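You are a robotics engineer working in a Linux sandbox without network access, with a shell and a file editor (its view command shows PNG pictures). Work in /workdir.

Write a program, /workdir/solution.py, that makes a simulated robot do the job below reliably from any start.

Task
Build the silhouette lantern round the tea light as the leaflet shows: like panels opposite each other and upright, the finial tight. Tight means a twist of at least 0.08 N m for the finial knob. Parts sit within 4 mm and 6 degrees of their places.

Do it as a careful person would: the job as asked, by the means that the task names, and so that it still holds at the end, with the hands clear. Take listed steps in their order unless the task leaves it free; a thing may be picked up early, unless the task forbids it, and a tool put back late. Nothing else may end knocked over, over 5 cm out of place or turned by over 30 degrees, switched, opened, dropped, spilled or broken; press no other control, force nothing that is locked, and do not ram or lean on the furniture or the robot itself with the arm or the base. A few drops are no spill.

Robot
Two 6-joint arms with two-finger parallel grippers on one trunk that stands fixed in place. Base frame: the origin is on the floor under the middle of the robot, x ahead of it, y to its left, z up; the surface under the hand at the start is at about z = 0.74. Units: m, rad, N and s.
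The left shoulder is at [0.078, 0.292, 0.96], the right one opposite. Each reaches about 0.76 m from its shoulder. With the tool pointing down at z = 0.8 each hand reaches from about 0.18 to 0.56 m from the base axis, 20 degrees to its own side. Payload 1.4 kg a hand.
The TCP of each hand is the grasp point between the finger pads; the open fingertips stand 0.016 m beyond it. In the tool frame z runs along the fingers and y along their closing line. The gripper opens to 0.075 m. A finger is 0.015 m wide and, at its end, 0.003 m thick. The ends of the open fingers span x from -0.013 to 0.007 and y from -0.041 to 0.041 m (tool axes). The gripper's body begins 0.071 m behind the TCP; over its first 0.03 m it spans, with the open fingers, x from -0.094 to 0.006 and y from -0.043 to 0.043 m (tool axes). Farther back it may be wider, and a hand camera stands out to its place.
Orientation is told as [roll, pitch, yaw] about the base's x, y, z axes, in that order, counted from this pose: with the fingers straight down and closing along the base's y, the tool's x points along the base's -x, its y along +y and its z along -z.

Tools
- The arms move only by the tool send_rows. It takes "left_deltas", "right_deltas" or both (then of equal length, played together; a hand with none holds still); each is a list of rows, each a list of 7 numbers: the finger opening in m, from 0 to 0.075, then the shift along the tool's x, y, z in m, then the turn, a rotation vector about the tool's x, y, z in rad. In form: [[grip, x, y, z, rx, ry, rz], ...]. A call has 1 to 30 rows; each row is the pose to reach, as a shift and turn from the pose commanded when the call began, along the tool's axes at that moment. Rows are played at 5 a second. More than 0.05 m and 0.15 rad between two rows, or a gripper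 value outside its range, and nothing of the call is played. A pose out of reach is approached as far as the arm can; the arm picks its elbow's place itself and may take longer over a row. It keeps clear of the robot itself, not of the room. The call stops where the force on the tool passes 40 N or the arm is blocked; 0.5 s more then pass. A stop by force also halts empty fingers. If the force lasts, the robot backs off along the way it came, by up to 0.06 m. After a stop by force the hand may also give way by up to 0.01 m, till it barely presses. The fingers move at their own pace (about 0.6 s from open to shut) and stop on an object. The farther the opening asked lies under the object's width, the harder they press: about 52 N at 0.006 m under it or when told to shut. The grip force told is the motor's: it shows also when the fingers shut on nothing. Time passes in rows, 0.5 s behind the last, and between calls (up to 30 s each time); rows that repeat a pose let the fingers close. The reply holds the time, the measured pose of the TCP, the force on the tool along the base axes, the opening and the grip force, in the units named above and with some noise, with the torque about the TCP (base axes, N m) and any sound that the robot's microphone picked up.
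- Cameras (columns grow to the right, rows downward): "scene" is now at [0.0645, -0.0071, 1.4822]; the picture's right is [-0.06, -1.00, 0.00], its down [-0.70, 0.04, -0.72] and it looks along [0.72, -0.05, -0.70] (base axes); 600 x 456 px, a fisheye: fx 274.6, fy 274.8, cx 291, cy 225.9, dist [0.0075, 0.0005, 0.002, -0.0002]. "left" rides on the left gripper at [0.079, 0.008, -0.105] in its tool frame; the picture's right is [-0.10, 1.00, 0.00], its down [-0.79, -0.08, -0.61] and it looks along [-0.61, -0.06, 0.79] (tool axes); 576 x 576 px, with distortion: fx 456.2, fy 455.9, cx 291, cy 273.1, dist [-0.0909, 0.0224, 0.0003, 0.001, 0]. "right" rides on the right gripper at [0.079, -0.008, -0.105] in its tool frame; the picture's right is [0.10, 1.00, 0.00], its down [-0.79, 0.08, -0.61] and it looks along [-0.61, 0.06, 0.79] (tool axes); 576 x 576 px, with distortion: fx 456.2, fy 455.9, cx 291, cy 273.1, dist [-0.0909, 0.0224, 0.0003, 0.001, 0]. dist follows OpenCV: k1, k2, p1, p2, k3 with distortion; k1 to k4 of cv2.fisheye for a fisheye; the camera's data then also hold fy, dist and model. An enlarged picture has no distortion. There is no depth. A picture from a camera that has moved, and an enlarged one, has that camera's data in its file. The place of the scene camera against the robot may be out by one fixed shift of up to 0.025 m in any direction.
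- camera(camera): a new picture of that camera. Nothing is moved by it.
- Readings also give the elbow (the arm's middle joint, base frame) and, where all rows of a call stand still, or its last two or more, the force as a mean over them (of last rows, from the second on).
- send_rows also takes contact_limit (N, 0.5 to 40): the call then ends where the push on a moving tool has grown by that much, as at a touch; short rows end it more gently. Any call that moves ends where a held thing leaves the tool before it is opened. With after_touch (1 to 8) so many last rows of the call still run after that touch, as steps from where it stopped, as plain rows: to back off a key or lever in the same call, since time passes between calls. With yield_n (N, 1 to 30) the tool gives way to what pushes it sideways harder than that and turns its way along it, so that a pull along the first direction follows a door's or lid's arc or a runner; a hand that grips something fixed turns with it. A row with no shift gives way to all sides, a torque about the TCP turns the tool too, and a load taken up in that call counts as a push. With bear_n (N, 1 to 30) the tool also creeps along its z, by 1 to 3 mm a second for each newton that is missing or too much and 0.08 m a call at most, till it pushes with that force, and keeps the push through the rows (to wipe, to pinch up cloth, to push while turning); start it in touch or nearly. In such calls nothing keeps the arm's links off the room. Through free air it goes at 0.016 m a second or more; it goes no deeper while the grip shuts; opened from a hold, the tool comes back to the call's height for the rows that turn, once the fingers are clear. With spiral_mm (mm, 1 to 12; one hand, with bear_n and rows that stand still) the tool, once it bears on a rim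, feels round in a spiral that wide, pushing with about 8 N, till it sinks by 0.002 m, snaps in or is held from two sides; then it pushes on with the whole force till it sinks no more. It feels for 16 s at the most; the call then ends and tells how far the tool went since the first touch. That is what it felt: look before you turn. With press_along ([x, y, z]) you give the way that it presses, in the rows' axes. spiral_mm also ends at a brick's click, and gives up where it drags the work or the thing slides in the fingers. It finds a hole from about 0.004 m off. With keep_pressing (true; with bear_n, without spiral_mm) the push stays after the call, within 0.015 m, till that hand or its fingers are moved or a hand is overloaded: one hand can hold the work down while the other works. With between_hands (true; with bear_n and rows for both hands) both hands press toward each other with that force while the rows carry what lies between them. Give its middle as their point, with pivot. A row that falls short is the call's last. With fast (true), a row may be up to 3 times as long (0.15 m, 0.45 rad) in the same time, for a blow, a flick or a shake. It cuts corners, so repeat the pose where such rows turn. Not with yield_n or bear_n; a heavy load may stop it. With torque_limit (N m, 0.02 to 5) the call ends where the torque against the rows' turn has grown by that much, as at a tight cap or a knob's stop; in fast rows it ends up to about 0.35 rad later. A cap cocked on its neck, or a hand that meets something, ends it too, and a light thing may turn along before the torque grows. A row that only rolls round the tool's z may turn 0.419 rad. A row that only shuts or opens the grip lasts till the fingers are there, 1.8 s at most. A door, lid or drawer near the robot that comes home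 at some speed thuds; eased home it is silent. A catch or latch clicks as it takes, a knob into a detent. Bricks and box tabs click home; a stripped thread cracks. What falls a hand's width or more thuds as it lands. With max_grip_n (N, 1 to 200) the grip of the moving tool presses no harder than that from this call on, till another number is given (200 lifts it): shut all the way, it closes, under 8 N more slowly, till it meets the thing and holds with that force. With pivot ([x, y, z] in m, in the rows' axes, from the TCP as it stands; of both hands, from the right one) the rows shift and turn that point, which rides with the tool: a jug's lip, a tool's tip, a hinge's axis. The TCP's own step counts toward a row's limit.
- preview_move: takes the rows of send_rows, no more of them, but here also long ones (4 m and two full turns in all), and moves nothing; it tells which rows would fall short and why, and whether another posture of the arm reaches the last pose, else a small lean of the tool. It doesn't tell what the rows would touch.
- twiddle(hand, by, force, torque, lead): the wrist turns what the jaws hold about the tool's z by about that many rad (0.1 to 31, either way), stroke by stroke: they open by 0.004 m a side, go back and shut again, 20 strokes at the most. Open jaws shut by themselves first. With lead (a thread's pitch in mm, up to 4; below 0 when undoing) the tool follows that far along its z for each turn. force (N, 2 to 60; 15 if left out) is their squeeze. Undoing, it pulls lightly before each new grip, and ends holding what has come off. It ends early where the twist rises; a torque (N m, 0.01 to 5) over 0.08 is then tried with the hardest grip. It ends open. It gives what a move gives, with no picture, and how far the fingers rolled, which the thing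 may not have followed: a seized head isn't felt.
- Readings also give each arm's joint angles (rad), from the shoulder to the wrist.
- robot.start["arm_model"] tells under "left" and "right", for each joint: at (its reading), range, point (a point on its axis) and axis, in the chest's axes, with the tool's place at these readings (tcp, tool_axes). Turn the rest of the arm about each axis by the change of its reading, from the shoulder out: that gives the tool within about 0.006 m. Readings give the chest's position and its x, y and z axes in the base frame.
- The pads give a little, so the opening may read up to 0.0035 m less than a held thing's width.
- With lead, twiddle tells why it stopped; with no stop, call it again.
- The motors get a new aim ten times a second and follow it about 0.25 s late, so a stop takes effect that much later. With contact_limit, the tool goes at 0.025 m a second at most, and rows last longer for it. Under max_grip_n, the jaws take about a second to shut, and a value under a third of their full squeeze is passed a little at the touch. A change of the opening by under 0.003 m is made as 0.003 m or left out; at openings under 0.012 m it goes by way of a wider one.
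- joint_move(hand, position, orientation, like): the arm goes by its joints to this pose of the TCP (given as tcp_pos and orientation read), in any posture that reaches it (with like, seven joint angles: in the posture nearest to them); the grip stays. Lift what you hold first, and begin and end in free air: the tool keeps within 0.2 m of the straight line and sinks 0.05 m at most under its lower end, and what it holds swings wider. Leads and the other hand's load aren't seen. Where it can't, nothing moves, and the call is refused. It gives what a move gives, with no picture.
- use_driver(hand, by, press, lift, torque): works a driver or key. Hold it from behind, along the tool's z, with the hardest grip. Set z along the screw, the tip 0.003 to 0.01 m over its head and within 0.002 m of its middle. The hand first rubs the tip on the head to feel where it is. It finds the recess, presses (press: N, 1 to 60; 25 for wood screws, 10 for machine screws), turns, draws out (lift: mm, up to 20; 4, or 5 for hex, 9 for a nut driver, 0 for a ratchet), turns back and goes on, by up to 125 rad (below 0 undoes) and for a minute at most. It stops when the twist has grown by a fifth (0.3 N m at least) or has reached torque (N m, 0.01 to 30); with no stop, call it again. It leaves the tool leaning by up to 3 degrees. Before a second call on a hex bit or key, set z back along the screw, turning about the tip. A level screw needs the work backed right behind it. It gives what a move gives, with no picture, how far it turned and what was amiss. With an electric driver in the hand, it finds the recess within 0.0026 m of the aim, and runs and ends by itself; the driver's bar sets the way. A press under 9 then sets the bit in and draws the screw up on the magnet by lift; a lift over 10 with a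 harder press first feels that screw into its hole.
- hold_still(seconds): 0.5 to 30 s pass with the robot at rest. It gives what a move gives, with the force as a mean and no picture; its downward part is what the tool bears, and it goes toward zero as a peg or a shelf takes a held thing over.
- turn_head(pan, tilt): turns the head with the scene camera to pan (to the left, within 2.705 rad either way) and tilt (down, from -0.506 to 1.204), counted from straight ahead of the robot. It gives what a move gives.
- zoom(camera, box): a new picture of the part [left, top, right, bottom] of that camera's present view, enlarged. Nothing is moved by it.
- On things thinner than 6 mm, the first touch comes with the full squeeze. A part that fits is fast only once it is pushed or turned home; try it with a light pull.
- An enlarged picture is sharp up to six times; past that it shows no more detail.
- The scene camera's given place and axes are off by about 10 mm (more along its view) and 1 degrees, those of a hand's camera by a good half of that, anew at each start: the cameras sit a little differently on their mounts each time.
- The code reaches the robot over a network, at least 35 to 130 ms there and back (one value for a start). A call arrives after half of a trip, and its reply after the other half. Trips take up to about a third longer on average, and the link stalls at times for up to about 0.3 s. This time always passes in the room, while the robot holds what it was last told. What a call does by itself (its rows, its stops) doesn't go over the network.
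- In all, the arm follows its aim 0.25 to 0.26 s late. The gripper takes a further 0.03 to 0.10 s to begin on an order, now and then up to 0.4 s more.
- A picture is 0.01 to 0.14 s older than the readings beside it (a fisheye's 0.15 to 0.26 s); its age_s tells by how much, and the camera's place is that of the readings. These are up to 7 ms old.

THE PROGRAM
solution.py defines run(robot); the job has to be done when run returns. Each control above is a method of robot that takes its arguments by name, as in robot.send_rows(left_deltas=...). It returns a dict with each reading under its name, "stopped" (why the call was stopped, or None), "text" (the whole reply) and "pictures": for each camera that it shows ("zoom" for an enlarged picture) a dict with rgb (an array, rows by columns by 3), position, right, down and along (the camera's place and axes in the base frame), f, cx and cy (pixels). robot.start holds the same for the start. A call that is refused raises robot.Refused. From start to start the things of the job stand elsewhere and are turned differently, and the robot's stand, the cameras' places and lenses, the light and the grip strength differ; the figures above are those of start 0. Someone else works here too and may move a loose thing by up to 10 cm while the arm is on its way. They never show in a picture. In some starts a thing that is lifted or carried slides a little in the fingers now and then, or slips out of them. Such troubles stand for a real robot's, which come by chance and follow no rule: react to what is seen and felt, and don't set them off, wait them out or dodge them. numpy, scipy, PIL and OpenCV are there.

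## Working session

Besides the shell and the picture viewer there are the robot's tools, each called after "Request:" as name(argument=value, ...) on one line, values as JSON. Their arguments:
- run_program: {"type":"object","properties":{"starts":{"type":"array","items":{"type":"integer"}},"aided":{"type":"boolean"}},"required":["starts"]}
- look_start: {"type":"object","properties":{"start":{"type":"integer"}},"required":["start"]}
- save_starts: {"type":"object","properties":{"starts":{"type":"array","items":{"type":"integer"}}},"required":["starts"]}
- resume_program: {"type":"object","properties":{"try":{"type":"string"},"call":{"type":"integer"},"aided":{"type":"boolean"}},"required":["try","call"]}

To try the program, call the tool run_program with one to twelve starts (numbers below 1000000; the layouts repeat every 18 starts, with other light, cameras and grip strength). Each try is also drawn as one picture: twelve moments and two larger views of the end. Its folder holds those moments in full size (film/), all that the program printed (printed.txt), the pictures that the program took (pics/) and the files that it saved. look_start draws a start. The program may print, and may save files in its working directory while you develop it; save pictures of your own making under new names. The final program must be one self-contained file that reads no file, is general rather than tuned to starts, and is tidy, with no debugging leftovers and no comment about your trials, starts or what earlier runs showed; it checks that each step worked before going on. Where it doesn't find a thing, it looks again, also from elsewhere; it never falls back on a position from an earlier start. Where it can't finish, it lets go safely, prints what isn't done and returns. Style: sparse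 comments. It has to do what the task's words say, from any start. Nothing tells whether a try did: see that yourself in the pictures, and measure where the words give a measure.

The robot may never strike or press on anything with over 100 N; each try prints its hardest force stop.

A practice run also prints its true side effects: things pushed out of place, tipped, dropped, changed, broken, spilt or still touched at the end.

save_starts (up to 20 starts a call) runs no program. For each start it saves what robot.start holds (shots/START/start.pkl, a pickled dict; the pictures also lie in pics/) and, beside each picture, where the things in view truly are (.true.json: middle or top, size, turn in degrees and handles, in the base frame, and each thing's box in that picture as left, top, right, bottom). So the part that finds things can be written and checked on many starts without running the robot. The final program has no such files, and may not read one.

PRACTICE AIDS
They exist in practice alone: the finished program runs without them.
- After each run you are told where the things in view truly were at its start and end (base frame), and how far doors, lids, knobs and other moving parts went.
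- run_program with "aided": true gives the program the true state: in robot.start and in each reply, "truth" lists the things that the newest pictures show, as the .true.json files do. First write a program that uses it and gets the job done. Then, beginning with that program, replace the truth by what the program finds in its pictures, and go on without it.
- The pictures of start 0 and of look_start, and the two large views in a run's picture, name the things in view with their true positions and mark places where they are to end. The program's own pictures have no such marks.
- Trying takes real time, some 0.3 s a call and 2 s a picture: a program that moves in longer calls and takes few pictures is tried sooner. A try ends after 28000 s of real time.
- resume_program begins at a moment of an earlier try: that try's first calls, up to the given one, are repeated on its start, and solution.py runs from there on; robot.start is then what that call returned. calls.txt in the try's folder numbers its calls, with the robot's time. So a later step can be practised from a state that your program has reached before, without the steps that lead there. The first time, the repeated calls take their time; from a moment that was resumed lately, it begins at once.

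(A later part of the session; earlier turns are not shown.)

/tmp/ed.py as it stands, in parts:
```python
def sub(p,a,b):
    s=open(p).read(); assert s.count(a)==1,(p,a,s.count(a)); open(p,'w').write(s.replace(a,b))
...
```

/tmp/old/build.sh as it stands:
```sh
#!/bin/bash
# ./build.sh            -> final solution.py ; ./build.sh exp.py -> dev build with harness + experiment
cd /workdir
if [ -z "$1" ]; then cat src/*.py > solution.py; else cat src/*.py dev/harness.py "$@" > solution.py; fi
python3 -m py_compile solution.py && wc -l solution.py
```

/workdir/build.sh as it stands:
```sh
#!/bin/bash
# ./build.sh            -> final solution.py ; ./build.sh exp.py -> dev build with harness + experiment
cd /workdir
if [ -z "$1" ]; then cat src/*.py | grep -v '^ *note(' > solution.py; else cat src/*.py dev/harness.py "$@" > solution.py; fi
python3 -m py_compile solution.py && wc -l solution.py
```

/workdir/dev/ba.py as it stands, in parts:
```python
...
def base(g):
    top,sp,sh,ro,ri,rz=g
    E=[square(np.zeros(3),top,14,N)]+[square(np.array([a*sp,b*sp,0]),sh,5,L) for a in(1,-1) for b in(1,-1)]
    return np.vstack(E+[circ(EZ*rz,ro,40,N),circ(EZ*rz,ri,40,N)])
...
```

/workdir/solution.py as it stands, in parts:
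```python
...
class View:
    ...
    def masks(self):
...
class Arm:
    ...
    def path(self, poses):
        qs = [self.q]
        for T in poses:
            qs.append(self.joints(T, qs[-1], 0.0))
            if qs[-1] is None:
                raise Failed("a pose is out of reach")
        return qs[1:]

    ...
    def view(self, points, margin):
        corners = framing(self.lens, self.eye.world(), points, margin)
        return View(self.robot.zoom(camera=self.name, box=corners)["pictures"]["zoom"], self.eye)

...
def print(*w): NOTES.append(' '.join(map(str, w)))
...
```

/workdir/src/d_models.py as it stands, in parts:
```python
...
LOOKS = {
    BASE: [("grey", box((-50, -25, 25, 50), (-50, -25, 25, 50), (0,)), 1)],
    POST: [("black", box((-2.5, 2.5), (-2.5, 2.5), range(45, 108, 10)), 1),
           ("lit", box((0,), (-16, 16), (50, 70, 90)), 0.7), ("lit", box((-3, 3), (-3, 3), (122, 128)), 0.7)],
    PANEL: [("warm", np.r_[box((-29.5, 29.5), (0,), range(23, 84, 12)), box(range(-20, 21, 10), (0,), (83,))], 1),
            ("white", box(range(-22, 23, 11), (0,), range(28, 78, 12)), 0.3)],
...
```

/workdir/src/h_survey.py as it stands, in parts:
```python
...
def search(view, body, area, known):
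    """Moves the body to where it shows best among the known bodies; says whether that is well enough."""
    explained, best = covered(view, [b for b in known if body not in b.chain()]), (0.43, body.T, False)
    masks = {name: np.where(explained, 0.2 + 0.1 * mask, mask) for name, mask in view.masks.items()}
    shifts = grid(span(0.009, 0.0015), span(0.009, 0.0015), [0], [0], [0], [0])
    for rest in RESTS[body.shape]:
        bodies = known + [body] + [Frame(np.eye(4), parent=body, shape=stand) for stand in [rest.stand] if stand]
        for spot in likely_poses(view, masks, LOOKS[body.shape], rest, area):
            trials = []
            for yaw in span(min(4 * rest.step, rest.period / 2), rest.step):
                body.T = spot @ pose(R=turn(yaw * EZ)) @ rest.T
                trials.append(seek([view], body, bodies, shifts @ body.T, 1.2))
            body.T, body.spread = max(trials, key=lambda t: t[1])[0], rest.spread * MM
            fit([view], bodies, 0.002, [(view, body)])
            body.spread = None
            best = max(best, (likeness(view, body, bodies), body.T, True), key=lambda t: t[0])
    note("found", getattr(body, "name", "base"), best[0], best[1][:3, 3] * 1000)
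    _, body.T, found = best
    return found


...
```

```bash
cd /workdir; tar czf bak/v15.tgz src dev; ./build.sh; awk 'length>120 {print FILENAME": "FNR": "length}' solution.py; grep -n "note(\|caller\|print(\|open(\|truth\|pickle\|\.save(" solution.py; python3 - <<'E'
import ast,re,collections
src=open('solution.py').read(); t=ast.parse(src)
words=collections.Counter(re.findall(r'[A-Za-z_]\w*',src))
for n in ast.walk(t):
    if isinstance(n,(ast.FunctionDef,ast.ClassDef)) and words[n.name]<2 and not n.name.startswith('__'): print('unused def',n.name)
    if isinstance(n,(ast.Import,ast.ImportFrom)):
        for a in n.names:
            if words[a.asname or a.name]<2: print('unused import',a.name)
    if isinstance(n,ast.FunctionDef):
        st={x.id for x in ast.walk(n) if isinstance(x,ast.Name) and isinstance(x.ctx,ast.Store)}|{a.arg for a in n.args.args}
        ld={x.id for x in ast.walk(n) if isinstance(x,ast.Name) and isinstance(x.ctx,ast.Load)}
        for v in st-ld-{'_','self'}: print('unused local',n.name,v)
for n in t.body:
    if isinstance(n,ast.Assign):
        for x in ast.walk(n.targets[0]):
            if isinstance(x,ast.Name) and words[x.id]<2: print('unused const',x.id)
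attrs=collections.Counter(n.attr for n in ast.walk(t) if isinstance(n,ast.Attribute) and isinstance(n.ctx,ast.Load))
for a in {n.attr for n in ast.walk(t) if isinstance(n,ast.Attribute) and isinstance(n.ctx,ast.Store)}:
    if not attrs[a]: print('unused attr',a)
import builtins
defined=set(dir(builtins))|{x.id for x in ast.walk(t) if isinstance(x,ast.Name) and isinstance(x.ctx,ast.Store)}|{n.name for n in ast.walk(t) if isinstance(n,(ast.FunctionDef,ast.ClassDef))}|{a.arg for a in ast.walk(t) if isinstance(a,ast.arg)}|{a.asname or a.name for n in ast.walk(t) if isinstance(n,(ast.Import,ast.ImportFrom)) for a in n.names}|{n.name for n in ast.walk(t) if isinstance(n,ast.ExceptHandler)}
print('undefined',{x.id for x in ast.walk(t) if isinstance(x,ast.Name)}-defined)
E
grep -n "#" solution.py | cut -c1-150; head -22 solution.py
```

```text
2550 solution.py
611:        self.note(robot.start)
681:    def note(self, reply):
697:        self.note(self.robot.joint_move(hand=self.name, position=T[:3, 3].tolist(), orientation=angles.tolist(),
715:            self.note(reply)
719:                arm.note(reply)
1203:            arm.note(arm.reply)
1220:        arm.note(arm.reply)
2540:                    print("The %s arm: %s." % (arm.name, trouble))
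2549:        print("Stopped: %s. Not fitted: %s." % (trouble, ", ".join(map(str, job.pending()))))
unused def run
undefined set()
23:# ---------------------------------------------------------------- geometry
103:# ---------------------------------------------------------------- shapes
182:# ---------------------------------------------------------------- model fitting in pictures
223:        if board.mean() > 0.02:  # the board's green shows the camera's colour cast and brightness
437:# ---------------------------------------------------------------- the kit and the gripper (mm)
543:# Colours that tell where to look for a thing: the colour, points of the thing, and the share of them that is enough.
562:# The right half of each panel's figure.
568:# ---------------------------------------------------------------- arms
832:# ---------------------------------------------------------------- keeping clear
971:# ---------------------------------------------------------------- parts, grips and the poses of each fitting
1021:# The play of the posts in their sockets and of the roof on them, and the finial's way down the stud.
1025:# Ways to slide between the fingers: a little, or far.
1059:    kind.turns += [pose(R=turn(roll * DEG * EZ)) for roll in (12, -12)]  # these roll into slightly tilted jaws
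1128:# ---------------------------------------------------------------- looking and moving
1410:# ---------------------------------------------------------------- finding the kit with the scene camera
1662:# ---------------------------------------------------------------- finding parts that have fallen
1799:        if part.shape is FINIAL and trials[1][0][2, 2] > 0.4:  # its outline is much the same either way
1858:        if name == "roof":  # it may have come down askew on the posts
1881:# ---------------------------------------------------------------- taking, handing over and setting down
1935:            # So high that the foot is out of its stand however far the part slides.
2118:# ---------------------------------------------------------------- fitting the parts
2466:# ---------------------------------------------------------------- the job
from contextlib import suppress
from functools import cached_property, lru_cache
from itertools import product

import numpy as np
from PIL import Image, ImageDraw
from scipy import ndimage as ndi
from scipy.optimize import least_squares
from scipy.sparse.csgraph import dijkstra
from scipy.spatial import ConvexHull
from scipy.spatial.transform import Rotation

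MM = 0.001
DEG = np.pi / 180
EX, EY, EZ = np.eye(3)
DOWN = np.diag([-1.0, 1.0, -1.0])


class Failed(Exception):
    pass
```

```bash
cd /workdir; python3 - <<'E'
p='src/a_geom.py'; s=open(p).read()
open(p,'w').write('"""Builds the silhouette lantern: one hand fits each part while both hands\' cameras measure it against the base."""\n'+s)
E
./build.sh; awk 'length>120' solution.py; head -3 solution.py; cp solution.py bak/final_v15.py; ls runs | grep -c "start17[89]\|start18[0-9]$"
```

```text
2551 solution.py
"""Builds the silhouette lantern: one hand fits each part while both hands' cameras measure it against the base."""
from contextlib import suppress
from functools import cached_property, lru_cache
0
```

Request:
run_program(starts=[178,179,180,181,182,183,184,185,186,187,188,189])

```text
start 178: the program ran to its end; ended at 1067 s after 636 calls; force stops 0; side effects: none; picture: runs/056_start178/film.png
truly, at the start (base frame, m): battery tea light middle [0.355, 0.118, 0.766], turned -174.0 degrees; corner post middle [0.527, 0.248, 0.803], turned -90.0 degrees; corner post middle [0.527, 0.203, 0.803], turned -90.0 degrees; corner post middle [0.527, 0.158, 0.803], turned -90.0 degrees; corner post middle [0.527, 0.113, 0.803], turned -90.0 degrees; fir tree panel middle [0.555, -0.17, 0.792], turned -90.0 degrees; butterfly panel middle [0.555, -0.27, 0.792], turned -90.0 degrees; fir tree panel middle [0.465, -0.27, 0.792], turned -90.0 degrees; butterfly panel middle [0.465, -0.17, 0.792], turned -90.0 degrees; lantern roof middle [0.389, -0.175, 0.776], turned 174.0 degrees; finial knob middle [0.394, 0.24, 0.764], turned 71.0 degrees; pendant box middle [0.472, -0.71, 0.749], turned -86.0 degrees
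truly, at the end (base frame, m): corner post middle [0.436, -0.055, 0.809], turned 0.0 degrees; corner post middle [0.435, 0.017, 0.809], turned -90.0 degrees; fir tree panel middle [0.436, -0.019, 0.818], turned -90.0 degrees; lantern roof middle [0.472, -0.019, 0.883], turned -180.0 degrees; finial knob middle [0.472, -0.019, 0.92], turned 95.0 degrees; pendant box middle [0.472, -0.71, 0.749], turned -86.0 degrees

start 179: the program ran to its end; ended at 1097 s after 668 calls; force stops 0; side effects: none; picture: runs/056_start179/film.png
truly, at the start (base frame, m): battery tea light middle [0.279, 0.329, 0.766], turned 41.0 degrees; corner post middle [0.427, 0.298, 0.803], turned -90.0 degrees; corner post middle [0.427, 0.253, 0.803], turned -90.0 degrees; corner post middle [0.427, 0.208, 0.803], turned -90.0 degrees; corner post middle [0.427, 0.163, 0.803], turned -90.0 degrees; fir tree panel middle [0.455, -0.12, 0.792], turned -90.0 degrees; butterfly panel middle [0.455, -0.22, 0.792], turned -90.0 degrees; fir tree panel middle [0.365, -0.22, 0.792], turned -90.0 degrees; butterfly panel middle [0.365, -0.12, 0.792], turned -90.0 degrees; lantern roof middle [0.291, -0.186, 0.776], turned 87.0 degrees; finial knob middle [0.232, 0.023, 0.764], turned 174.0 degrees; pendant box middle [0.372, -0.66, 0.749], turned -86.0 degrees; wax tin middle [0.462, -0.66, 0.748], turned -90.0 degrees
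truly, at the end (base frame, m): battery tea light middle [0.372, 0.03, 0.792], turned -140.0 degrees; corner post middle [0.408, -0.006, 0.809], turned 180.0 degrees; corner post middle [0.408, 0.066, 0.809], turned 180.0 degrees; corner post middle [0.336, -0.006, 0.809], turned 179.0 degrees; corner post middle [0.336, 0.066, 0.809], turned 180.0 degrees; fir tree panel middle [0.336, 0.03, 0.818], turned -90.0 degrees; butterfly panel middle [0.371, -0.006, 0.818], turned 179.0 degrees; lantern roof middle [0.372, 0.03, 0.883], turned 90.0 degrees; finial knob middle [0.372, 0.03, 0.92], turned -87.0 degrees; pendant box middle [0.372, -0.66, 0.749], turned -86.0 degrees; wax tin middle [0.462, -0.66, 0.748], turned -90.0 degrees

start 180: the program ran to its end; ended at 1022 s after 602 calls; force stops 0; side effects: none; picture: runs/056_start180/film.png
truly, at the start (base frame, m): battery tea light middle [0.37, 0.319, 0.766], turned 70.0 degrees; corner post middle [0.427, 0.298, 0.803], turned -90.0 degrees; corner post middle [0.427, 0.253, 0.803], turned -90.0 degrees; corner post middle [0.427, 0.208, 0.803], turned -90.0 degrees; corner post middle [0.427, 0.163, 0.803], turned -90.0 degrees; fir tree panel middle [0.455, -0.12, 0.792], turned -90.0 degrees; butterfly panel middle [0.455, -0.22, 0.792], turned -90.0 degrees; fir tree panel middle [0.365, -0.22, 0.792], turned -90.0 degrees; butterfly panel middle [0.365, -0.12, 0.792], turned -90.0 degrees; lantern roof middle [0.279, -0.175, 0.776], turned 60.0 degrees; finial knob middle [0.251, 0.195, 0.764], turned 125.0 degrees; lantern base middle [0.372, 0.03, 0.765], turned -90.0 degrees; green job board middle [0.342, 0.03, 0.756], turned -90.0 degrees; pendant box middle [0.372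, -0.66, 0.749], turned -86.0 degrees; wax tin middle [0.462, -0.66, 0.748], turned -90.0 degrees; lantern leaflet middle [0.639, 0.001, 0.873], turned -82.0 degrees
truly, at the end (base frame, m): battery tea light middle [0.373, 0.03, 0.792], turned -156.0 degrees; corner post middle [0.408, -0.006, 0.809], turned 180.0 degrees; corner post middle [0.408, 0.066, 0.809], turned 180.0 degrees; corner post middle [0.336, -0.006, 0.809], turned 89.0 degrees; corner post middle [0.336, 0.066, 0.809], turned -90.0 degrees; fir tree panel middle [0.336, 0.031, 0.818], turned -91.0 degrees; butterfly panel middle [0.371, -0.006, 0.818], turned 179.0 degrees; lantern roof middle [0.371, 0.03, 0.883], turned 90.0 degrees; finial knob middle [0.371, 0.03, 0.92], turned -167.0 degrees; pendant box middle [0.372, -0.66, 0.749], turned -86.0 degrees; wax tin middle [0.462, -0.66, 0.748], turned -90.0 degrees

start 181: the program ran to its end; ended at 1099 s after 640 calls; force stops 0; side effects: none; picture: runs/056_start181/film.png
truly, at the start (base frame, m): battery tea light middle [0.335, 0.122, 0.766], turned 175.0 degrees; corner post middle [0.477, 0.297, 0.803], turned -90.0 degrees; corner post middle [0.477, 0.252, 0.803], turned -90.0 degrees; corner post middle [0.477, 0.207, 0.803], turned -90.0 degrees; corner post middle [0.477, 0.162, 0.803], turned -90.0 degrees; fir tree panel middle [0.505, -0.12, 0.792], turned -90.0 degrees; butterfly panel middle [0.505, -0.22, 0.792], turned -90.0 degrees; fir tree panel middle [0.415, -0.22, 0.792], turned -90.0 degrees; butterfly panel middle [0.415, -0.12, 0.792], turned -90.0 degrees; lantern roof middle [0.316, -0.115, 0.776], turned 6.0 degrees; finial knob middle [0.283, 0.01, 0.764], turned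 174.0 degrees; pendant box middle [0.422, -0.66, 0.749], turned -86.0 degrees; wax tin middle [0.512, -0.66, 0.748], turned -90.0 degrees
truly, at the end (base frame, m): corner post middle [0.458, -0.006, 0.809], turned -1.0 degrees; corner post middle [0.386, -0.006, 0.809], turned 89.0 degrees; corner post middle [0.386, 0.066, 0.809], turned 0.0 degrees; fir tree panel middle [0.386, 0.03, 0.818], turned -90.0 degrees; butterfly panel middle [0.421, -0.006, 0.818], turned 179.0 degrees; lantern roof middle [0.422, 0.03, 0.883], turned -1.0 degrees; finial knob middle [0.422, 0.03, 0.92], turned -134.0 degrees; pendant box middle [0.422, -0.66, 0.749], turned -86.0 degrees; wax tin middle [0.512, -0.66, 0.748], turned -90.0 degrees

start 182: the program ran to its end; ended at 1324 s after 750 calls; force stops 0; side effects: none; picture: runs/056_start182/film.png
truly, at the start (base frame, m): battery tea light middle [0.358, 0.041, 0.766], turned -167.0 degrees; corner post middle [0.527, 0.297, 0.803], turned -90.0 degrees; corner post middle [0.527, 0.252, 0.803], turned -90.0 degrees; corner post middle [0.527, 0.207, 0.803], turned -90.0 degrees; corner post middle [0.527, 0.162, 0.803], turned -90.0 degrees; fir tree panel middle [0.555, -0.12, 0.792], turned -90.0 degrees; butterfly panel middle [0.555, -0.22, 0.792], turned -90.0 degrees; fir tree panel middle [0.465, -0.22, 0.792], turned -90.0 degrees; butterfly panel middle [0.465, -0.12, 0.792], turned -90.0 degrees; lantern roof middle [0.376, -0.211, 0.776], turned 66.0 degrees; finial knob middle [0.487, 0.244, 0.764], turned -68.0 degrees; pendant box middle [0.472, -0.66, 0.749], turned -86.0 degrees
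truly, at the end (base frame, m): corner post middle [0.507, -0.006, 0.809], turned -91.0 degrees; corner post middle [0.435, -0.006, 0.809], turned -91.0 degrees; corner post middle [0.436, 0.066, 0.809], turned 89.0 degrees; fir tree panel middle [0.436, 0.031, 0.818], turned -91.0 degrees; butterfly panel middle [0.471, -0.006, 0.818], turned 179.0 degrees; lantern roof middle [0.472, 0.029, 0.883], turned 89.0 degrees; finial knob middle [0.472, 0.029, 0.92], turned -58.0 degrees; pendant box middle [0.472, -0.66, 0.749], turned -86.0 degrees

start 183: the program ran to its end; ended at 1098 s after 621 calls; force stops 0; side effects: none; picture: runs/056_start183/film.png
truly, at the start (base frame, m): battery tea light middle [0.337, 0.4, 0.766], turned -70.0 degrees; corner post middle [0.427, 0.348, 0.803], turned -90.0 degrees; corner post middle [0.427, 0.303, 0.803], turned -90.0 degrees; corner post middle [0.427, 0.258, 0.803], turned -90.0 degrees; corner post middle [0.427, 0.213, 0.803], turned -90.0 degrees; fir tree panel middle [0.455, -0.07, 0.792], turned -90.0 degrees; butterfly panel middle [0.455, -0.17, 0.792], turned -90.0 degrees; fir tree panel middle [0.365, -0.17, 0.792], turned -90.0 degrees; butterfly panel middle [0.365, -0.07, 0.792], turned -90.0 degrees; lantern roof middle [0.28, -0.055, 0.776], turned -179.0 degrees; finial knob middle [0.263, 0.059, 0.764], turned -65.0 degrees; lantern base middle [0.372, 0.08, 0.765], turned -90.0 degrees; green job board middle [0.342, 0.08, 0.756], turned -90.0 degrees; pendant box middle [0.372, -0.61, 0.749], turned -86.0 degrees; wax tin middle [0.462, -0.61, 0.748], turned -90.0 degrees; lantern leaflet middle [0.638, 0.052, 0.873], turned -99.0 degrees
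truly, at the end (base frame, m): battery tea light middle [0.372, 0.08, 0.792], turned 170.0 degrees; corner post middle [0.408, 0.044, 0.809], turned 179.0 degrees; corner post middle [0.408, 0.116, 0.809], turned 180.0 degrees; corner post middle [0.336, 0.044, 0.809], turned 180.0 degrees; corner post middle [0.336, 0.116, 0.809], turned 180.0 degrees; fir tree panel middle [0.408, 0.079, 0.818], turned -91.0 degrees; fir tree panel middle [0.336, 0.081, 0.818], turned -91.0 degrees; butterfly panel middle [0.371, 0.044, 0.818], turned 179.0 degrees; lantern roof middle [0.372, 0.08, 0.883], turned -90.0 degrees; finial knob middle [0.372, 0.08, 0.92], turned -41.0 degrees; pendant box middle [0.372, -0.61, 0.749], turned -86.0 degrees; wax tin middle [0.462, -0.61, 0.748], turned -90.0 degrees; green job board middle [0.342, 0.08, 0.756], turned -90.0 degrees; lantern base middle [0.372, 0.08, 0.765], turned -90.0 degrees

start 184: the program ran to its end; ended at 1149 s after 642 calls; force stops 0; side effects: none; picture: runs/056_start184/film.png
truly, at the start (base frame, m): battery tea light middle [0.338, 0.155, 0.766], turned -35.0 degrees; corner post middle [0.427, 0.198, 0.803], turned -90.0 degrees; corner post middle [0.427, 0.153, 0.803], turned -90.0 degrees; corner post middle [0.427, 0.108, 0.803], turned -90.0 degrees; corner post middle [0.427, 0.063, 0.803], turned -90.0 degrees; fir tree panel middle [0.455, -0.22, 0.792], turned -90.0 degrees; butterfly panel middle [0.455, -0.32, 0.792], turned -90.0 degrees; fir tree panel middle [0.365, -0.32, 0.792], turned -90.0 degrees; butterfly panel middle [0.365, -0.22, 0.792], turned -90.0 degrees; lantern roof middle [0.267, -0.26, 0.776], turned -90.0 degrees; finial knob middle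 [0.284, 0.192, 0.764], turned -103.0 degrees; lantern base middle [0.372, -0.07, 0.765], turned -90.0 degrees; green job board middle [0.342, -0.07, 0.756], turned -90.0 degrees; lantern leaflet middle [0.644, -0.128, 0.873], turned -87.0 degrees
truly, at the end (base frame, m): battery tea light middle [0.372, -0.07, 0.792], turned -95.0 degrees; corner post middle [0.408, -0.106, 0.809], turned -91.0 degrees; corner post middle [0.408, -0.033, 0.809], turned -91.0 degrees; corner post middle [0.336, -0.106, 0.809], turned -91.0 degrees; corner post middle [0.336, -0.033, 0.809], turned 180.0 degrees; fir tree panel middle [0.408, -0.07, 0.818], turned -91.0 degrees; fir tree panel middle [0.336, -0.069, 0.818], turned 89.0 degrees; butterfly panel middle [0.371, -0.106, 0.818], turned 179.0 degrees; lantern roof middle [0.372, -0.069, 0.883], turned 90.0 degrees; finial knob middle [0.372, -0.069, 0.92], turned -46.0 degrees; pendant box middle [0.372, -0.76, 0.749], turned -86.0 degrees

start 185: the program ran to its end; ended at 1139 s after 685 calls; force stops 0; side effects: none; picture: runs/056_start185/film.png
truly, at the start (base frame, m): battery tea light middle [0.37, 0.314, 0.766], turned 94.0 degrees; corner post middle [0.427, 0.347, 0.803], turned -90.0 degrees; corner post middle [0.427, 0.302, 0.803], turned -90.0 degrees; corner post middle [0.427, 0.257, 0.803], turned -90.0 degrees; corner post middle [0.427, 0.212, 0.803], turned -90.0 degrees; fir tree panel middle [0.455, -0.07, 0.792], turned -90.0 degrees; butterfly panel middle [0.455, -0.17, 0.792], turned -90.0 degrees; fir tree panel middle [0.365, -0.17, 0.792], turned -90.0 degrees; butterfly panel middle [0.365, -0.07, 0.792], turned -90.0 degrees; lantern roof middle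 [0.276, -0.182, 0.776], turned -73.0 degrees; finial knob middle [0.248, 0.173, 0.764], turned -66.0 degrees; lantern base middle [0.372, 0.08, 0.765], turned -90.0 degrees; green job board middle [0.342, 0.08, 0.756], turned -90.0 degrees; pendant box middle [0.372, -0.61, 0.749], turned -86.0 degrees; wax tin middle [0.462, -0.61, 0.748], turned -90.0 degrees; lantern leaflet middle [0.638, 0.132, 0.873], turned -98.0 degrees
truly, at the end (base frame, m): battery tea light middle [0.372, 0.081, 0.792], turned -176.0 degrees; corner post middle [0.408, 0.044, 0.809], turned 179.0 degrees; corner post middle [0.408, 0.117, 0.809], turned 180.0 degrees; corner post middle [0.336, 0.044, 0.809], turned 90.0 degrees; corner post middle [0.336, 0.116, 0.809], turned -90.0 degrees; fir tree panel middle [0.408, 0.08, 0.818], turned -90.0 degrees; fir tree panel middle [0.336, 0.081, 0.818], turned -90.0 degrees; butterfly panel middle [0.372, 0.044, 0.818], turned 180.0 degrees; lantern roof middle [0.372, 0.08, 0.883], turned -90.0 degrees; finial knob middle [0.372, 0.08, 0.92], turned -9.0 degrees; pendant box middle [0.372, -0.61, 0.749], turned -86.0 degrees; wax tin middle [0.462, -0.61, 0.748], turned -90.0 degrees; green job board middle [0.342, 0.08, 0.756], turned -90.0 degrees; lantern base middle [0.372, 0.08, 0.765], turned -90.0 degrees

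start 186: the program ran to its end; ended at 1164 s after 659 calls; force stops 0; side effects: none; picture: runs/056_start186/film.png
truly, at the start (base frame, m): battery tea light middle [0.369, 0.085, 0.766], turned -98.0 degrees; corner post middle [0.527, 0.298, 0.803], turned -90.0 degrees; corner post middle [0.527, 0.253, 0.803], turned -90.0 degrees; corner post middle [0.527, 0.208, 0.803], turned -90.0 degrees; corner post middle [0.527, 0.163, 0.803], turned -90.0 degrees; fir tree panel middle [0.555, -0.12, 0.792], turned -90.0 degrees; butterfly panel middle [0.555, -0.22, 0.792], turned -90.0 degrees; fir tree panel middle [0.465, -0.22, 0.792], turned -90.0 degrees; butterfly panel middle [0.465, -0.12, 0.792], turned -90.0 degrees; lantern roof middle [0.38, -0.116, 0.776], turned -52.0 degrees; finial knob middle [0.384, 0.289, 0.764], turned 16.0 degrees; pendant box middle [0.472, -0.66, 0.749], turned -86.0 degrees
truly, at the end (base frame, m): corner post middle [0.507, -0.006, 0.809], turned 0.0 degrees; corner post middle [0.435, -0.005, 0.809], turned -90.0 degrees; corner post middle [0.436, 0.067, 0.809], turned 89.0 degrees; fir tree panel middle [0.436, 0.031, 0.818], turned -90.0 degrees; butterfly panel middle [0.471, -0.005, 0.818], turned 179.0 degrees; lantern roof middle [0.472, 0.031, 0.883], turned 0.0 degrees; finial knob middle [0.472, 0.031, 0.92], turned 25.0 degrees; pendant box middle [0.472, -0.66, 0.749], turned -86.0 degrees; wax tin middle [0.562, -0.66, 0.748], turned -90.0 degrees

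start 187: the program did not end by itself; ended at 4 s after 12 calls; force stops 0; side effects: none; picture: runs/056_start187/film.png
truly, at the start (base frame, m): battery tea light middle [0.552, 0.125, 0.763], turned 52.0 degrees; corner post middle [0.477, 0.148, 0.803], turned -90.0 degrees; corner post middle [0.477, 0.103, 0.803], turned -90.0 degrees; corner post middle [0.477, 0.058, 0.803], turned -90.0 degrees; corner post middle [0.477, 0.013, 0.803], turned -90.0 degrees; fir tree panel middle [0.505, -0.27, 0.792], turned -90.0 degrees; butterfly panel middle [0.505, -0.37, 0.792], turned -90.0 degrees; fir tree panel middle [0.415, -0.37, 0.792], turned -90.0 degrees; butterfly panel middle [0.415, -0.27, 0.792], turned -90.0 degrees; lantern roof middle [0.329, -0.265, 0.776], turned -5.0 degrees; finial knob middle [0.519, 0.198, 0.764], turned 64.0 degrees; lantern base middle [0.422, -0.12, 0.765], turned -90.0 degrees; green job board middle [0.392, -0.12, 0.756], turned -90.0 degrees
truly, at the end (base frame, m): battery tea light middle [0.552, 0.125, 0.763], turned 52.0 degrees; corner post middle [0.477, 0.148, 0.803], turned -90.0 degrees; corner post middle [0.477, 0.103, 0.803], turned -90.0 degrees; corner post middle [0.477, 0.058, 0.803], turned -90.0 degrees; corner post middle [0.477, 0.013, 0.803], turned -90.0 degrees; fir tree panel middle [0.505, -0.27, 0.792], turned -90.0 degrees; butterfly panel middle [0.505, -0.37, 0.792], turned -90.0 degrees; fir tree panel middle [0.415, -0.37, 0.792], turned -90.0 degrees; butterfly panel middle [0.415, -0.27, 0.792], turned -90.0 degrees; lantern roof middle [0.329, -0.265, 0.776], turned -5.0 degrees; finial knob middle [0.519, 0.198, 0.764], turned 64.0 degrees; pendant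 box middle [0.422, -0.81, 0.749], turned -86.0 degrees

start 188: the program did not end by itself; ended at 5 s after 12 calls; force stops 0; side effects: none; picture: runs/056_start188/film.png
truly, at the start (base frame, m): battery tea light middle [0.336, 0.246, 0.766], turned 131.0 degrees; corner post middle [0.427, 0.248, 0.803], turned -90.0 degrees; corner post middle [0.427, 0.203, 0.803], turned -90.0 degrees; corner post middle [0.427, 0.158, 0.803], turned -90.0 degrees; corner post middle [0.427, 0.113, 0.803], turned -90.0 degrees; fir tree panel middle [0.455, -0.17, 0.792], turned -90.0 degrees; butterfly panel middle [0.455, -0.27, 0.792], turned -90.0 degrees; fir tree panel middle [0.365, -0.27, 0.792], turned -90.0 degrees; butterfly panel middle [0.365, -0.17, 0.792], turned -90.0 degrees; lantern roof middle [0.267, -0.21, 0.776], turned -90.0 degrees; finial knob middle [0.241, -0.024, 0.764], turned -84.0 degrees; lantern base middle [0.372, -0.02, 0.765], turned -90.0 degrees; green job board middle [0.342, -0.02, 0.756], turned -90.0 degrees; lantern leaflet middle [0.635, -0.052, 0.873], turned -96.0 degrees
truly, at the end (base frame, m): battery tea light middle [0.336, 0.246, 0.766], turned 131.0 degrees; corner post middle [0.427, 0.248, 0.803], turned -90.0 degrees; corner post middle [0.427, 0.203, 0.803], turned -90.0 degrees; corner post middle [0.427, 0.158, 0.803], turned -90.0 degrees; corner post middle [0.427, 0.113, 0.803], turned -90.0 degrees; fir tree panel middle [0.455, -0.17, 0.792], turned -90.0 degrees; butterfly panel middle [0.455, -0.27, 0.792], turned -90.0 degrees; fir tree panel middle [0.365, -0.27, 0.792], turned -90.0 degrees; butterfly panel middle [0.365, -0.17, 0.792], turned -90.0 degrees; lantern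 roof middle [0.267, -0.21, 0.776], turned -90.0 degrees; finial knob middle [0.241, -0.024, 0.764], turned -84.0 degrees; pendant box middle [0.372, -0.71, 0.749], turned -86.0 degrees; wax tin middle [0.462, -0.71, 0.748], turned -90.0 degrees

start 189: the program ran to its end; ended at 1161 s after 675 calls; force stops 0; side effects: none; picture: runs/056_start189/film.png
truly, at the start (base frame, m): battery tea light middle [0.277, 0.203, 0.766], turned -79.0 degrees; corner post middle [0.427, 0.298, 0.803], turned -90.0 degrees; corner post middle [0.427, 0.253, 0.803], turned -90.0 degrees; corner post middle [0.427, 0.208, 0.803], turned -90.0 degrees; corner post middle [0.427, 0.163, 0.803], turned -90.0 degrees; fir tree panel middle [0.455, -0.12, 0.792], turned -90.0 degrees; butterfly panel middle [0.455, -0.22, 0.792], turned -90.0 degrees; fir tree panel middle [0.365, -0.22, 0.792], turned -90.0 degrees; butterfly panel middle [0.365, -0.12, 0.792], turned -90.0 degrees; lantern roof middle [0.269, -0.174, 0.776], turned 165.0 degrees; finial knob middle [0.311, 0.129, 0.764], turned -39.0 degrees; lantern base middle [0.372, 0.03, 0.765], turned -90.0 degrees; green job board middle [0.342, 0.03, 0.756], turned -90.0 degrees; lantern leaflet middle [0.644, -0.088, 0.873], turned -101.0 degrees
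truly, at the end (base frame, m): corner post middle [0.408, -0.006, 0.809], turned 179.0 degrees; corner post middle [0.408, 0.066, 0.809], turned 179.0 degrees; corner post middle [0.336, -0.006, 0.809], turned 89.0 degrees; corner post middle [0.336, 0.066, 0.809], turned -90.0 degrees; fir tree panel middle [0.336, 0.031, 0.818], turned -90.0 degrees; butterfly panel middle [0.371, -0.006, 0.818], turned 179.0 degrees; lantern roof middle [0.372, 0.031, 0.883], turned 90.0 degrees; finial knob middle [0.372, 0.031, 0.92], turned 1.0 degrees; pendant box middle [0.372, -0.66, 0.749], turned -86.0 degrees; wax tin middle [0.462, -0.66, 0.748], turned -90.0 degrees
```

```bash
cd /workdir; for s in 187 188; do ls -la runs/056_start$s runs/056_start$s/pics | head -40; cat runs/056_start$s/printed.txt; cat runs/056_start$s/calls.txt; done; ls -d runs/*start96; cat runs/*start96/printed.txt | tail -5; tail -3 runs/*start96/calls.txt; free -m; cat /sys/fs/cgroup/memory.max /sys/fs/cgroup/memory.peak /sys/fs/cgroup/memory.events 2>/dev/null; dmesg 2>/dev/null | tail -5; df -h /workdir /tmp
```

```text
runs/056_start187:
total 932
drwxr-xr-x   4 agent agent   4096 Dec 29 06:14 .
drwxr-xr-x 198 agent agent   4096 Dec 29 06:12 ..
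-rw-r--r--   1 agent agent    178 Jan  1  1970 calls.txt
drwxr-xr-x   2 agent agent   4096 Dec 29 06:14 film
-rw-r--r--   1 agent agent 805827 Jan  1  1970 film.png
drwxr-xr-x   2 agent agent   4096 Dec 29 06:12 pics
-rw-r--r--   1 agent agent      0 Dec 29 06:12 printed.txt
-rw-r--r--   1 agent agent 124880 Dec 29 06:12 solution.py

runs/056_start187/pics:
total 4728
drwxr-xr-x 2 agent agent   4096 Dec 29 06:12 .
drwxr-xr-x 4 agent agent   4096 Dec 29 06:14 ..
-rw-r--r-- 1 agent agent    275 Jan  1  1970 000_left.json
-rw-r--r-- 1 agent agent 356370 Jan  1  1970 000_left.png
-rw-r--r-- 1 agent agent    276 Jan  1  1970 000_right.json
-rw-r--r-- 1 agent agent 352862 Jan  1  1970 000_right.png
-rw-r--r-- 1 agent agent    271 Jan  1  1970 000_scene.json
-rw-r--r-- 1 agent agent 367714 Jan  1  1970 000_scene.png
-rw-r--r-- 1 agent agent    270 Jan  1  1970 004_scene.json
-rw-r--r-- 1 agent agent 371902 Jan  1  1970 004_scene.png
-rw-r--r-- 1 agent agent    195 Jan  1  1970 005_zoom.json
-rw-r--r-- 1 agent agent 407794 Jan  1  1970 005_zoom.png
-rw-r--r-- 1 agent agent    194 Jan  1  1970 006_zoom.json
-rw-r--r-- 1 agent agent 402626 Jan  1  1970 006_zoom.png
-rw-r--r-- 1 agent agent    193 Jan  1  1970 007_zoom.json
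-rw-r--r-- 1 agent agent 465989 Jan  1  1970 007_zoom.png
-rw-r--r-- 1 agent agent    194 Jan  1  1970 008_zoom.json
-rw-r--r-- 1 agent agent 434473 Jan  1  1970 008_zoom.png
-rw-r--r-- 1 agent agent    194 Jan  1  1970 009_zoom.json
-rw-r--r-- 1 agent agent 407188 Jan  1  1970 009_zoom.png
-rw-r--r-- 1 agent agent    193 Jan  1  1970 010_zoom.json
-rw-r--r-- 1 agent agent 386045 Jan  1  1970 010_zoom.png
-rw-r--r-- 1 agent agent    192 Jan  1  1970 011_zoom.json
-rw-r--r-- 1 agent agent 397913 Jan  1  1970 011_zoom.png
-rw-r--r-- 1 agent agent    194 Jan  1  1970 012_zoom.json
-rw-r--r-- 1 agent agent 401618 Jan  1  1970 012_zoom.png
1 1.2 s joint_move
2 2.3 s joint_move
3 3.5 s turn_head
4 3.6 s camera
5 3.6 s zoom
6 3.7 s zoom
7 3.8 s zoom
8 3.9 s zoom
9 4.0 s zoom
10 4.0 s zoom
11 4.1 s zoom
12 4.2 s zoom
runs/056_start188:
total 916
drwxr-xr-x   4 agent agent   4096 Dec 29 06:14 .
drwxr-xr-x 198 agent agent   4096 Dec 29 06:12 ..
-rw-r--r--   1 agent agent    178 Jan  1  1970 calls.txt
drwxr-xr-x   2 agent agent   4096 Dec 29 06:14 film
-rw-r--r--   1 agent agent 788034 Jan  1  1970 film.png
drwxr-xr-x   2 agent agent   4096 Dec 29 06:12 pics
-rw-r--r--   1 agent agent      0 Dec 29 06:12 printed.txt
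-rw-r--r--   1 agent agent 124880 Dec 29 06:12 solution.py

runs/056_start188/pics:
total 5312
drwxr-xr-x 2 agent agent   4096 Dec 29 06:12 .
drwxr-xr-x 4 agent agent   4096 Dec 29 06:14 ..
-rw-r--r-- 1 agent agent    277 Jan  1  1970 000_left.json
-rw-r--r-- 1 agent agent 400041 Jan  1  1970 000_left.png
-rw-r--r-- 1 agent agent    274 Jan  1  1970 000_right.json
-rw-r--r-- 1 agent agent 474800 Jan  1  1970 000_right.png
-rw-r--r-- 1 agent agent    274 Jan  1  1970 000_scene.json
-rw-r--r-- 1 agent agent 390109 Jan  1  1970 000_scene.png
-rw-r--r-- 1 agent agent    272 Jan  1  1970 004_scene.json
-rw-r--r-- 1 agent agent 391923 Jan  1  1970 004_scene.png
-rw-r--r-- 1 agent agent    199 Jan  1  1970 005_zoom.json
-rw-r--r-- 1 agent agent 451503 Jan  1  1970 005_zoom.png
-rw-r--r-- 1 agent agent    198 Jan  1  1970 006_zoom.json
-rw-r--r-- 1 agent agent 477854 Jan  1  1970 006_zoom.png
-rw-r--r-- 1 agent agent    197 Jan  1  1970 007_zoom.json
-rw-r--r-- 1 agent agent 514959 Jan  1  1970 007_zoom.png
-rw-r--r-- 1 agent agent    199 Jan  1  1970 008_zoom.json
-rw-r--r-- 1 agent agent 453138 Jan  1  1970 008_zoom.png
-rw-r--r-- 1 agent agent    198 Jan  1  1970 009_zoom.json
-rw-r--r-- 1 agent agent 451445 Jan  1  1970 009_zoom.png
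-rw-r--r-- 1 agent agent    197 Jan  1  1970 010_zoom.json
-rw-r--r-- 1 agent agent 443109 Jan  1  1970 010_zoom.png
-rw-r--r-- 1 agent agent    196 Jan  1  1970 011_zoom.json
-rw-r--r-- 1 agent agent 459311 Jan  1  1970 011_zoom.png
-rw-r--r-- 1 agent agent    196 Jan  1  1970 012_zoom.json
-rw-r--r-- 1 agent agent 449490 Jan  1  1970 012_zoom.png
1 1.2 s joint_move
2 3.0 s joint_move
3 4.1 s turn_head
4 4.2 s camera
5 4.3 s zoom
6 4.4 s zoom
7 4.5 s zoom
8 4.6 s zoom
9 4.7 s zoom
10 4.8 s zoom
11 4.9 s zoom
12 5.1 s zoom
runs/035_start96
runs/036_start96
 695 f345 STOP
               total        used        free      shared  buff/cache   available
Mem:            3984         450        3261          13         564        3534
Swap:              0           0           0
Filesystem      Size  Used Avail Use% Mounted on
/dev/vda        252G   25G   57G  31% /
/dev/vda        252G   25G   57G  31% /
```

```bash
cd /workdir; for s in 178 179 180 181 182 183 184 185 186 189; do echo "$s: $(cat runs/056_start$s/printed.txt | head -3)"; done; sed -n 1,38p src/c_vision.py; sed -n 75,145p src/c_vision.py
```

```text
178: 
179: 
180: 
181: 
182: 
183: 
184: 
185: 
186: 
189: 


# ---------------------------------------------------------------- model fitting in pictures

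class View:
    def __init__(self, picture, eye=None):
        self.rgb, self.f = picture["rgb"], picture["f"]
        self.centre = np.array([picture["cx"], picture["cy"]])
        self.size = np.array(self.rgb.shape[1::-1])
        self.eye = eye or Frame(told_pose(picture))
        self.soft = self.smoothed(0.9)
        self.grain = float(np.median(np.abs(self.soft[:, 2:] - self.soft[:, :-2])))
        self.slopes = {}

    def smoothed(self, blur):
        return ndi.gaussian_filter(np.sqrt(self.rgb.astype(np.float32) + 4), (blur, blur, 0))

    def pixels(self, world):
        P = apply(inv(self.eye.world()), world)
        return P[..., :2] / np.maximum(P[..., 2:], 1e-3) * self.f + self.centre

    def rays(self, uv):
        uv = (np.asarray(uv, float) - self.centre) / self.f
        return unit(np.concatenate([uv, np.ones_like(uv[..., :1])], -1)) @ self.eye.world()[:3, :3].T

    def holds(self, uv, margin=5):
        return ((uv > margin) & (uv < self.size - 1 - margin)).all(-1)

    def colours(self, uv):
        at = [uv[..., 1], uv[..., 0]]
        return np.stack([ndi.map_coordinates(self.soft[..., k], at, order=1, mode="nearest") for k in range(3)], -1)

    def slope(self, blur):
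        if blur not in self.slopes:
            slopes = np.gradient(self.smoothed(blur) * 2.5 * blur, axis=(1, 0))
            self.slopes[blur] = np.stack([s.astype(np.float16) for s in slopes], -1)
        return self.slopes[blur]

    return first


def visible_edges(view, body, others):
    T, origin = body.world(), view.eye.world()[:3, 3]
    E = body.edges
    towards = unit(apply(inv(T), origin) - E[:, :3])
    E = E[((E[:, 6:9] * towards).sum(1) > 0) & ((E[:, 12:15] * towards).sum(1) <= 0)]
    E = E[view.holds(view.pixels(apply(T, E[:, :3])))]
    points = apply(T, E[:, :3])
    keep = ray_hits(origin, points, body, -0.15 * MM) > 0.999
    for other in others:
        if other is not body:
            hit = ray_hits(origin, points, other, 0)
            keep &= np.isinf(hit) if body.shape.black and other.shape.black else hit > 0.997
    return E[keep]


def projected(view, T, E):
    points = apply(T, E[:, :3])
    uv = view.pixels(points)
    along = unit(view.pixels(points + 1e-5 * E[:, 3:6] @ T[:3, :3].T) - uv)
    normal = np.c_[-along[:, 1], along[:, 0]]
    outward = view.pixels(points + 1e-5 * E[:, 9:12] @ T[:3, :3].T) - uv
    return uv, normal * np.where((normal * outward).sum(1) < 0, -1, 1)[:, None]


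def contrast(change, tint):
    return np.where(tint.any(-1), (change * tint).sum(-1), np.linalg.norm(change, axis=-1))


def edge_score(view, uv, normal, tint, blur):
    """How well edges with these normals show at uv (any leading axes), from 0 to 1."""
    at = np.clip(np.rint(uv).astype(int), 0, view.size - 1)
    slope = view.slope(blur)[at[..., 1], at[..., 0]].astype(np.float32)
    across = contrast((slope * normal[..., None, :]).sum(-1), tint)
    along = np.linalg.norm(slope[..., 0] * normal[..., 1:] - slope[..., 1] * normal[..., :1], axis=-1)
    across = np.maximum(across - along, 0)
    return across / (across + 0.8) * view.holds(uv, 0)


def best_shift(view, uv, normal, tint, reach):
    shift, pick = np.zeros(2), slice(None, None, 1 + len(uv) // 160)
    while reach > 2:
        step = max(1, int(np.ceil(reach / 18)))
        line = np.arange(-np.ceil(reach / step), np.ceil(reach / step) + 1) * step
        moves, blur = np.stack(np.meshgrid(line, line), -1).reshape(-1, 2), 1 + (step > 1) + (step > 3)
        score = edge_score(view, uv[pick] + shift + moves[:, None], normal[pick], tint[pick], blur)
        shift = shift + moves[np.argmax(score.mean(1) * (1 - 0.15 * (moves ** 2).sum(1) / reach ** 2))]
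        reach = 1.5 * step
    return shift


def placed_edge_score(view, P, along, out, tint, blur):
    """The same for samples of edges that are given in the camera's axes."""
    xy = P[..., :2] / np.maximum(P[..., 2:], 1e-3)
    normal = unit(along[..., :2] - xy * along[..., 2:])[..., ::-1] * [-1, 1]
    normal *= np.sign((normal * (out[..., :2] - xy * out[..., 2:])).sum(-1, keepdims=True))
    return edge_score(view, xy * view.f + view.centre, normal, tint, blur)


def pose_scores(view, E, poses, blur):
    """The mean score of a body's visible edges at each of many like poses."""
    E, scores = E[::1 + len(E) // 150], []
    for T in np.array_split(inv(view.eye.world()) @ poses, 1 + len(poses) // 1500):
        P, along, out = (E[:, k:k + 3] @ T[:, :3, :3].transpose(0, 2, 1) for k in (0, 3, 9))
        scores.append(placed_edge_score(view, P + T[:, None, :3, 3], along, out, E[:, 15:], blur).mean(1))
    return np.concatenate(scores)


def outline_scores(view, E, poses, blur):
```

```bash
cd /workdir; export OMP_NUM_THREADS=1; python3 - <<'E'
import sys; sys.path.insert(0,'dev')
from ed import *
sub('src/h_survey.py','''    masks = {name: np.where(explained, 0.2 + 0.1 * mask, mask) for name, mask in view.masks.items()}
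''','''    masks = {name: np.where(explained, 0.2 + 0.1 * view.masks[name], view.masks[name])
             for name, _, _ in LOOKS[body.shape]}
''')
E
grep -n "^LOOKS" -A12 src/d_models.py; ./build.sh; (python3 dev/t35.py solution.py 056_start187 | tail -3 > /tmp/o1 &  python3 dev/t35.py solution.py 056_start188 > /tmp/o2; wait); cat /tmp/o1 /tmp/o2
```

```text
110:LOOKS = {
111-    BASE: [("grey", box((-50, -25, 25, 50), (-50, -25, 25, 50), (0,)), 1)],
112-    POST: [("black", box((-2.5, 2.5), (-2.5, 2.5), range(45, 108, 10)), 1),
113-           ("lit", box((0,), (-16, 16), (50, 70, 90)), 0.7), ("lit", box((-3, 3), (-3, 3), (122, 128)), 0.7)],
114-    PANEL: [("warm", np.r_[box((-29.5, 29.5), (0,), range(23, 84, 12)), box(range(-20, 21, 10), (0,), (83,))], 1),
115-            ("white", box(range(-22, 23, 11), (0,), range(28, 78, 12)), 0.3)],
116-    ROOF: [("copper", box((-44, -22, 22, 44), (-44, -22, 22, 44), (9,)), 1)],
117-    LIGHT: [("white", lathe([(15, 4), (15, 16)], 10), 1)],
118-    FINIAL: [("brass", lathe([(8, 4), (10, 12), (10, 20)], 8), 0.85)],
119-}
120-FALLEN = {
121-    POST: ("dull", box((-3.5, 3.5), (-3.5, 3.5), np.linspace(2, 106, 13)), 1),
122-    PANEL: ("paper", box((-23, -12, 12, 23), (0,), np.linspace(10, 76, 8)), 0.5),
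2552 solution.py
search peak 268 -> 306 now 270
end 284 306 28.488753080368042
roof None [ 353.64 -261.2   749.02]; post None [497.87  19.84 749.  ]; post None [497.18  65.29 749.  ]; post None [495.74 155.34 748.99]; post None [496.31 111.46 749.  ]; panel fir [ 444.38 -365.68  748.82]; panel fir [ 534.31 -264.12  747.83]; panel butterfly [ 443.76 -265.36  748.9 ]; panel butterfly [ 534.83 -364.37  748.77]; finial None [537.73 206.39 748.99]; 
numpy 31 imported 90 92
panorama peak 92 -> 113 now 95
find_board peak 149 -> 175 now 175
rim_of peak 175 -> 178 now 178
find_leaflet peak 175 -> 178 now 178
likely_poses peak 178 -> 189 now 189
seek peak 189 -> 250 now 232
fit peak 250 -> 268 now 251
search peak 178 -> 268 now 251
likely_poses peak 268 -> 306 now 270
search peak 268 -> 306 now 270
end 284 306 28.127404928207397
roof None [ 292.34 -208.17  749.04]; post None [454.71 160.   749.  ]; post None [454.49 114.66 749.  ]; post None [454.93 205.2  749.  ]; post None [455.45 250.28 749.  ]; panel fir [ 484.98 -169.47  747.84]; panel butterfly [ 394.01 -169.07  747.89]; panel fir [ 393.41 -269.07  748.85]; panel butterfly [ 483.95 -269.48  748.81]; tea light None [364.08 249.18 749.01]; finial None [266.99 -21.69 748.99]; 
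```

View /workdir/runs/056_start178/film.png

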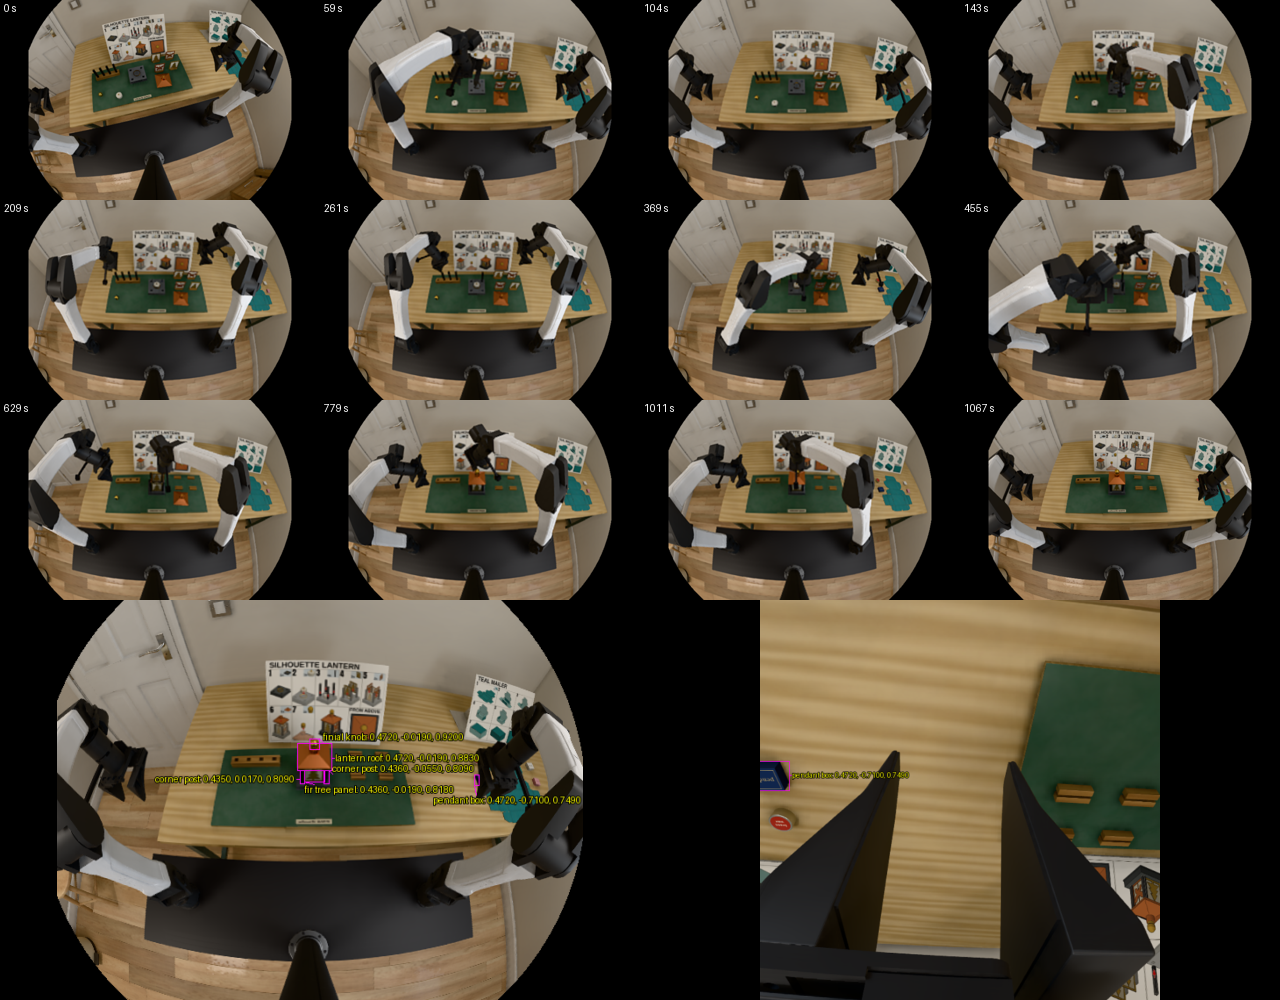

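```bash
cd /workdir; awk 'length>120' solution.py; cp solution.py bak/final_v16.py; tar czf bak/v16.tgz src dev; ls runs | grep -c "start19[0-7]$\|start22[34]$"
```

```text
0
```

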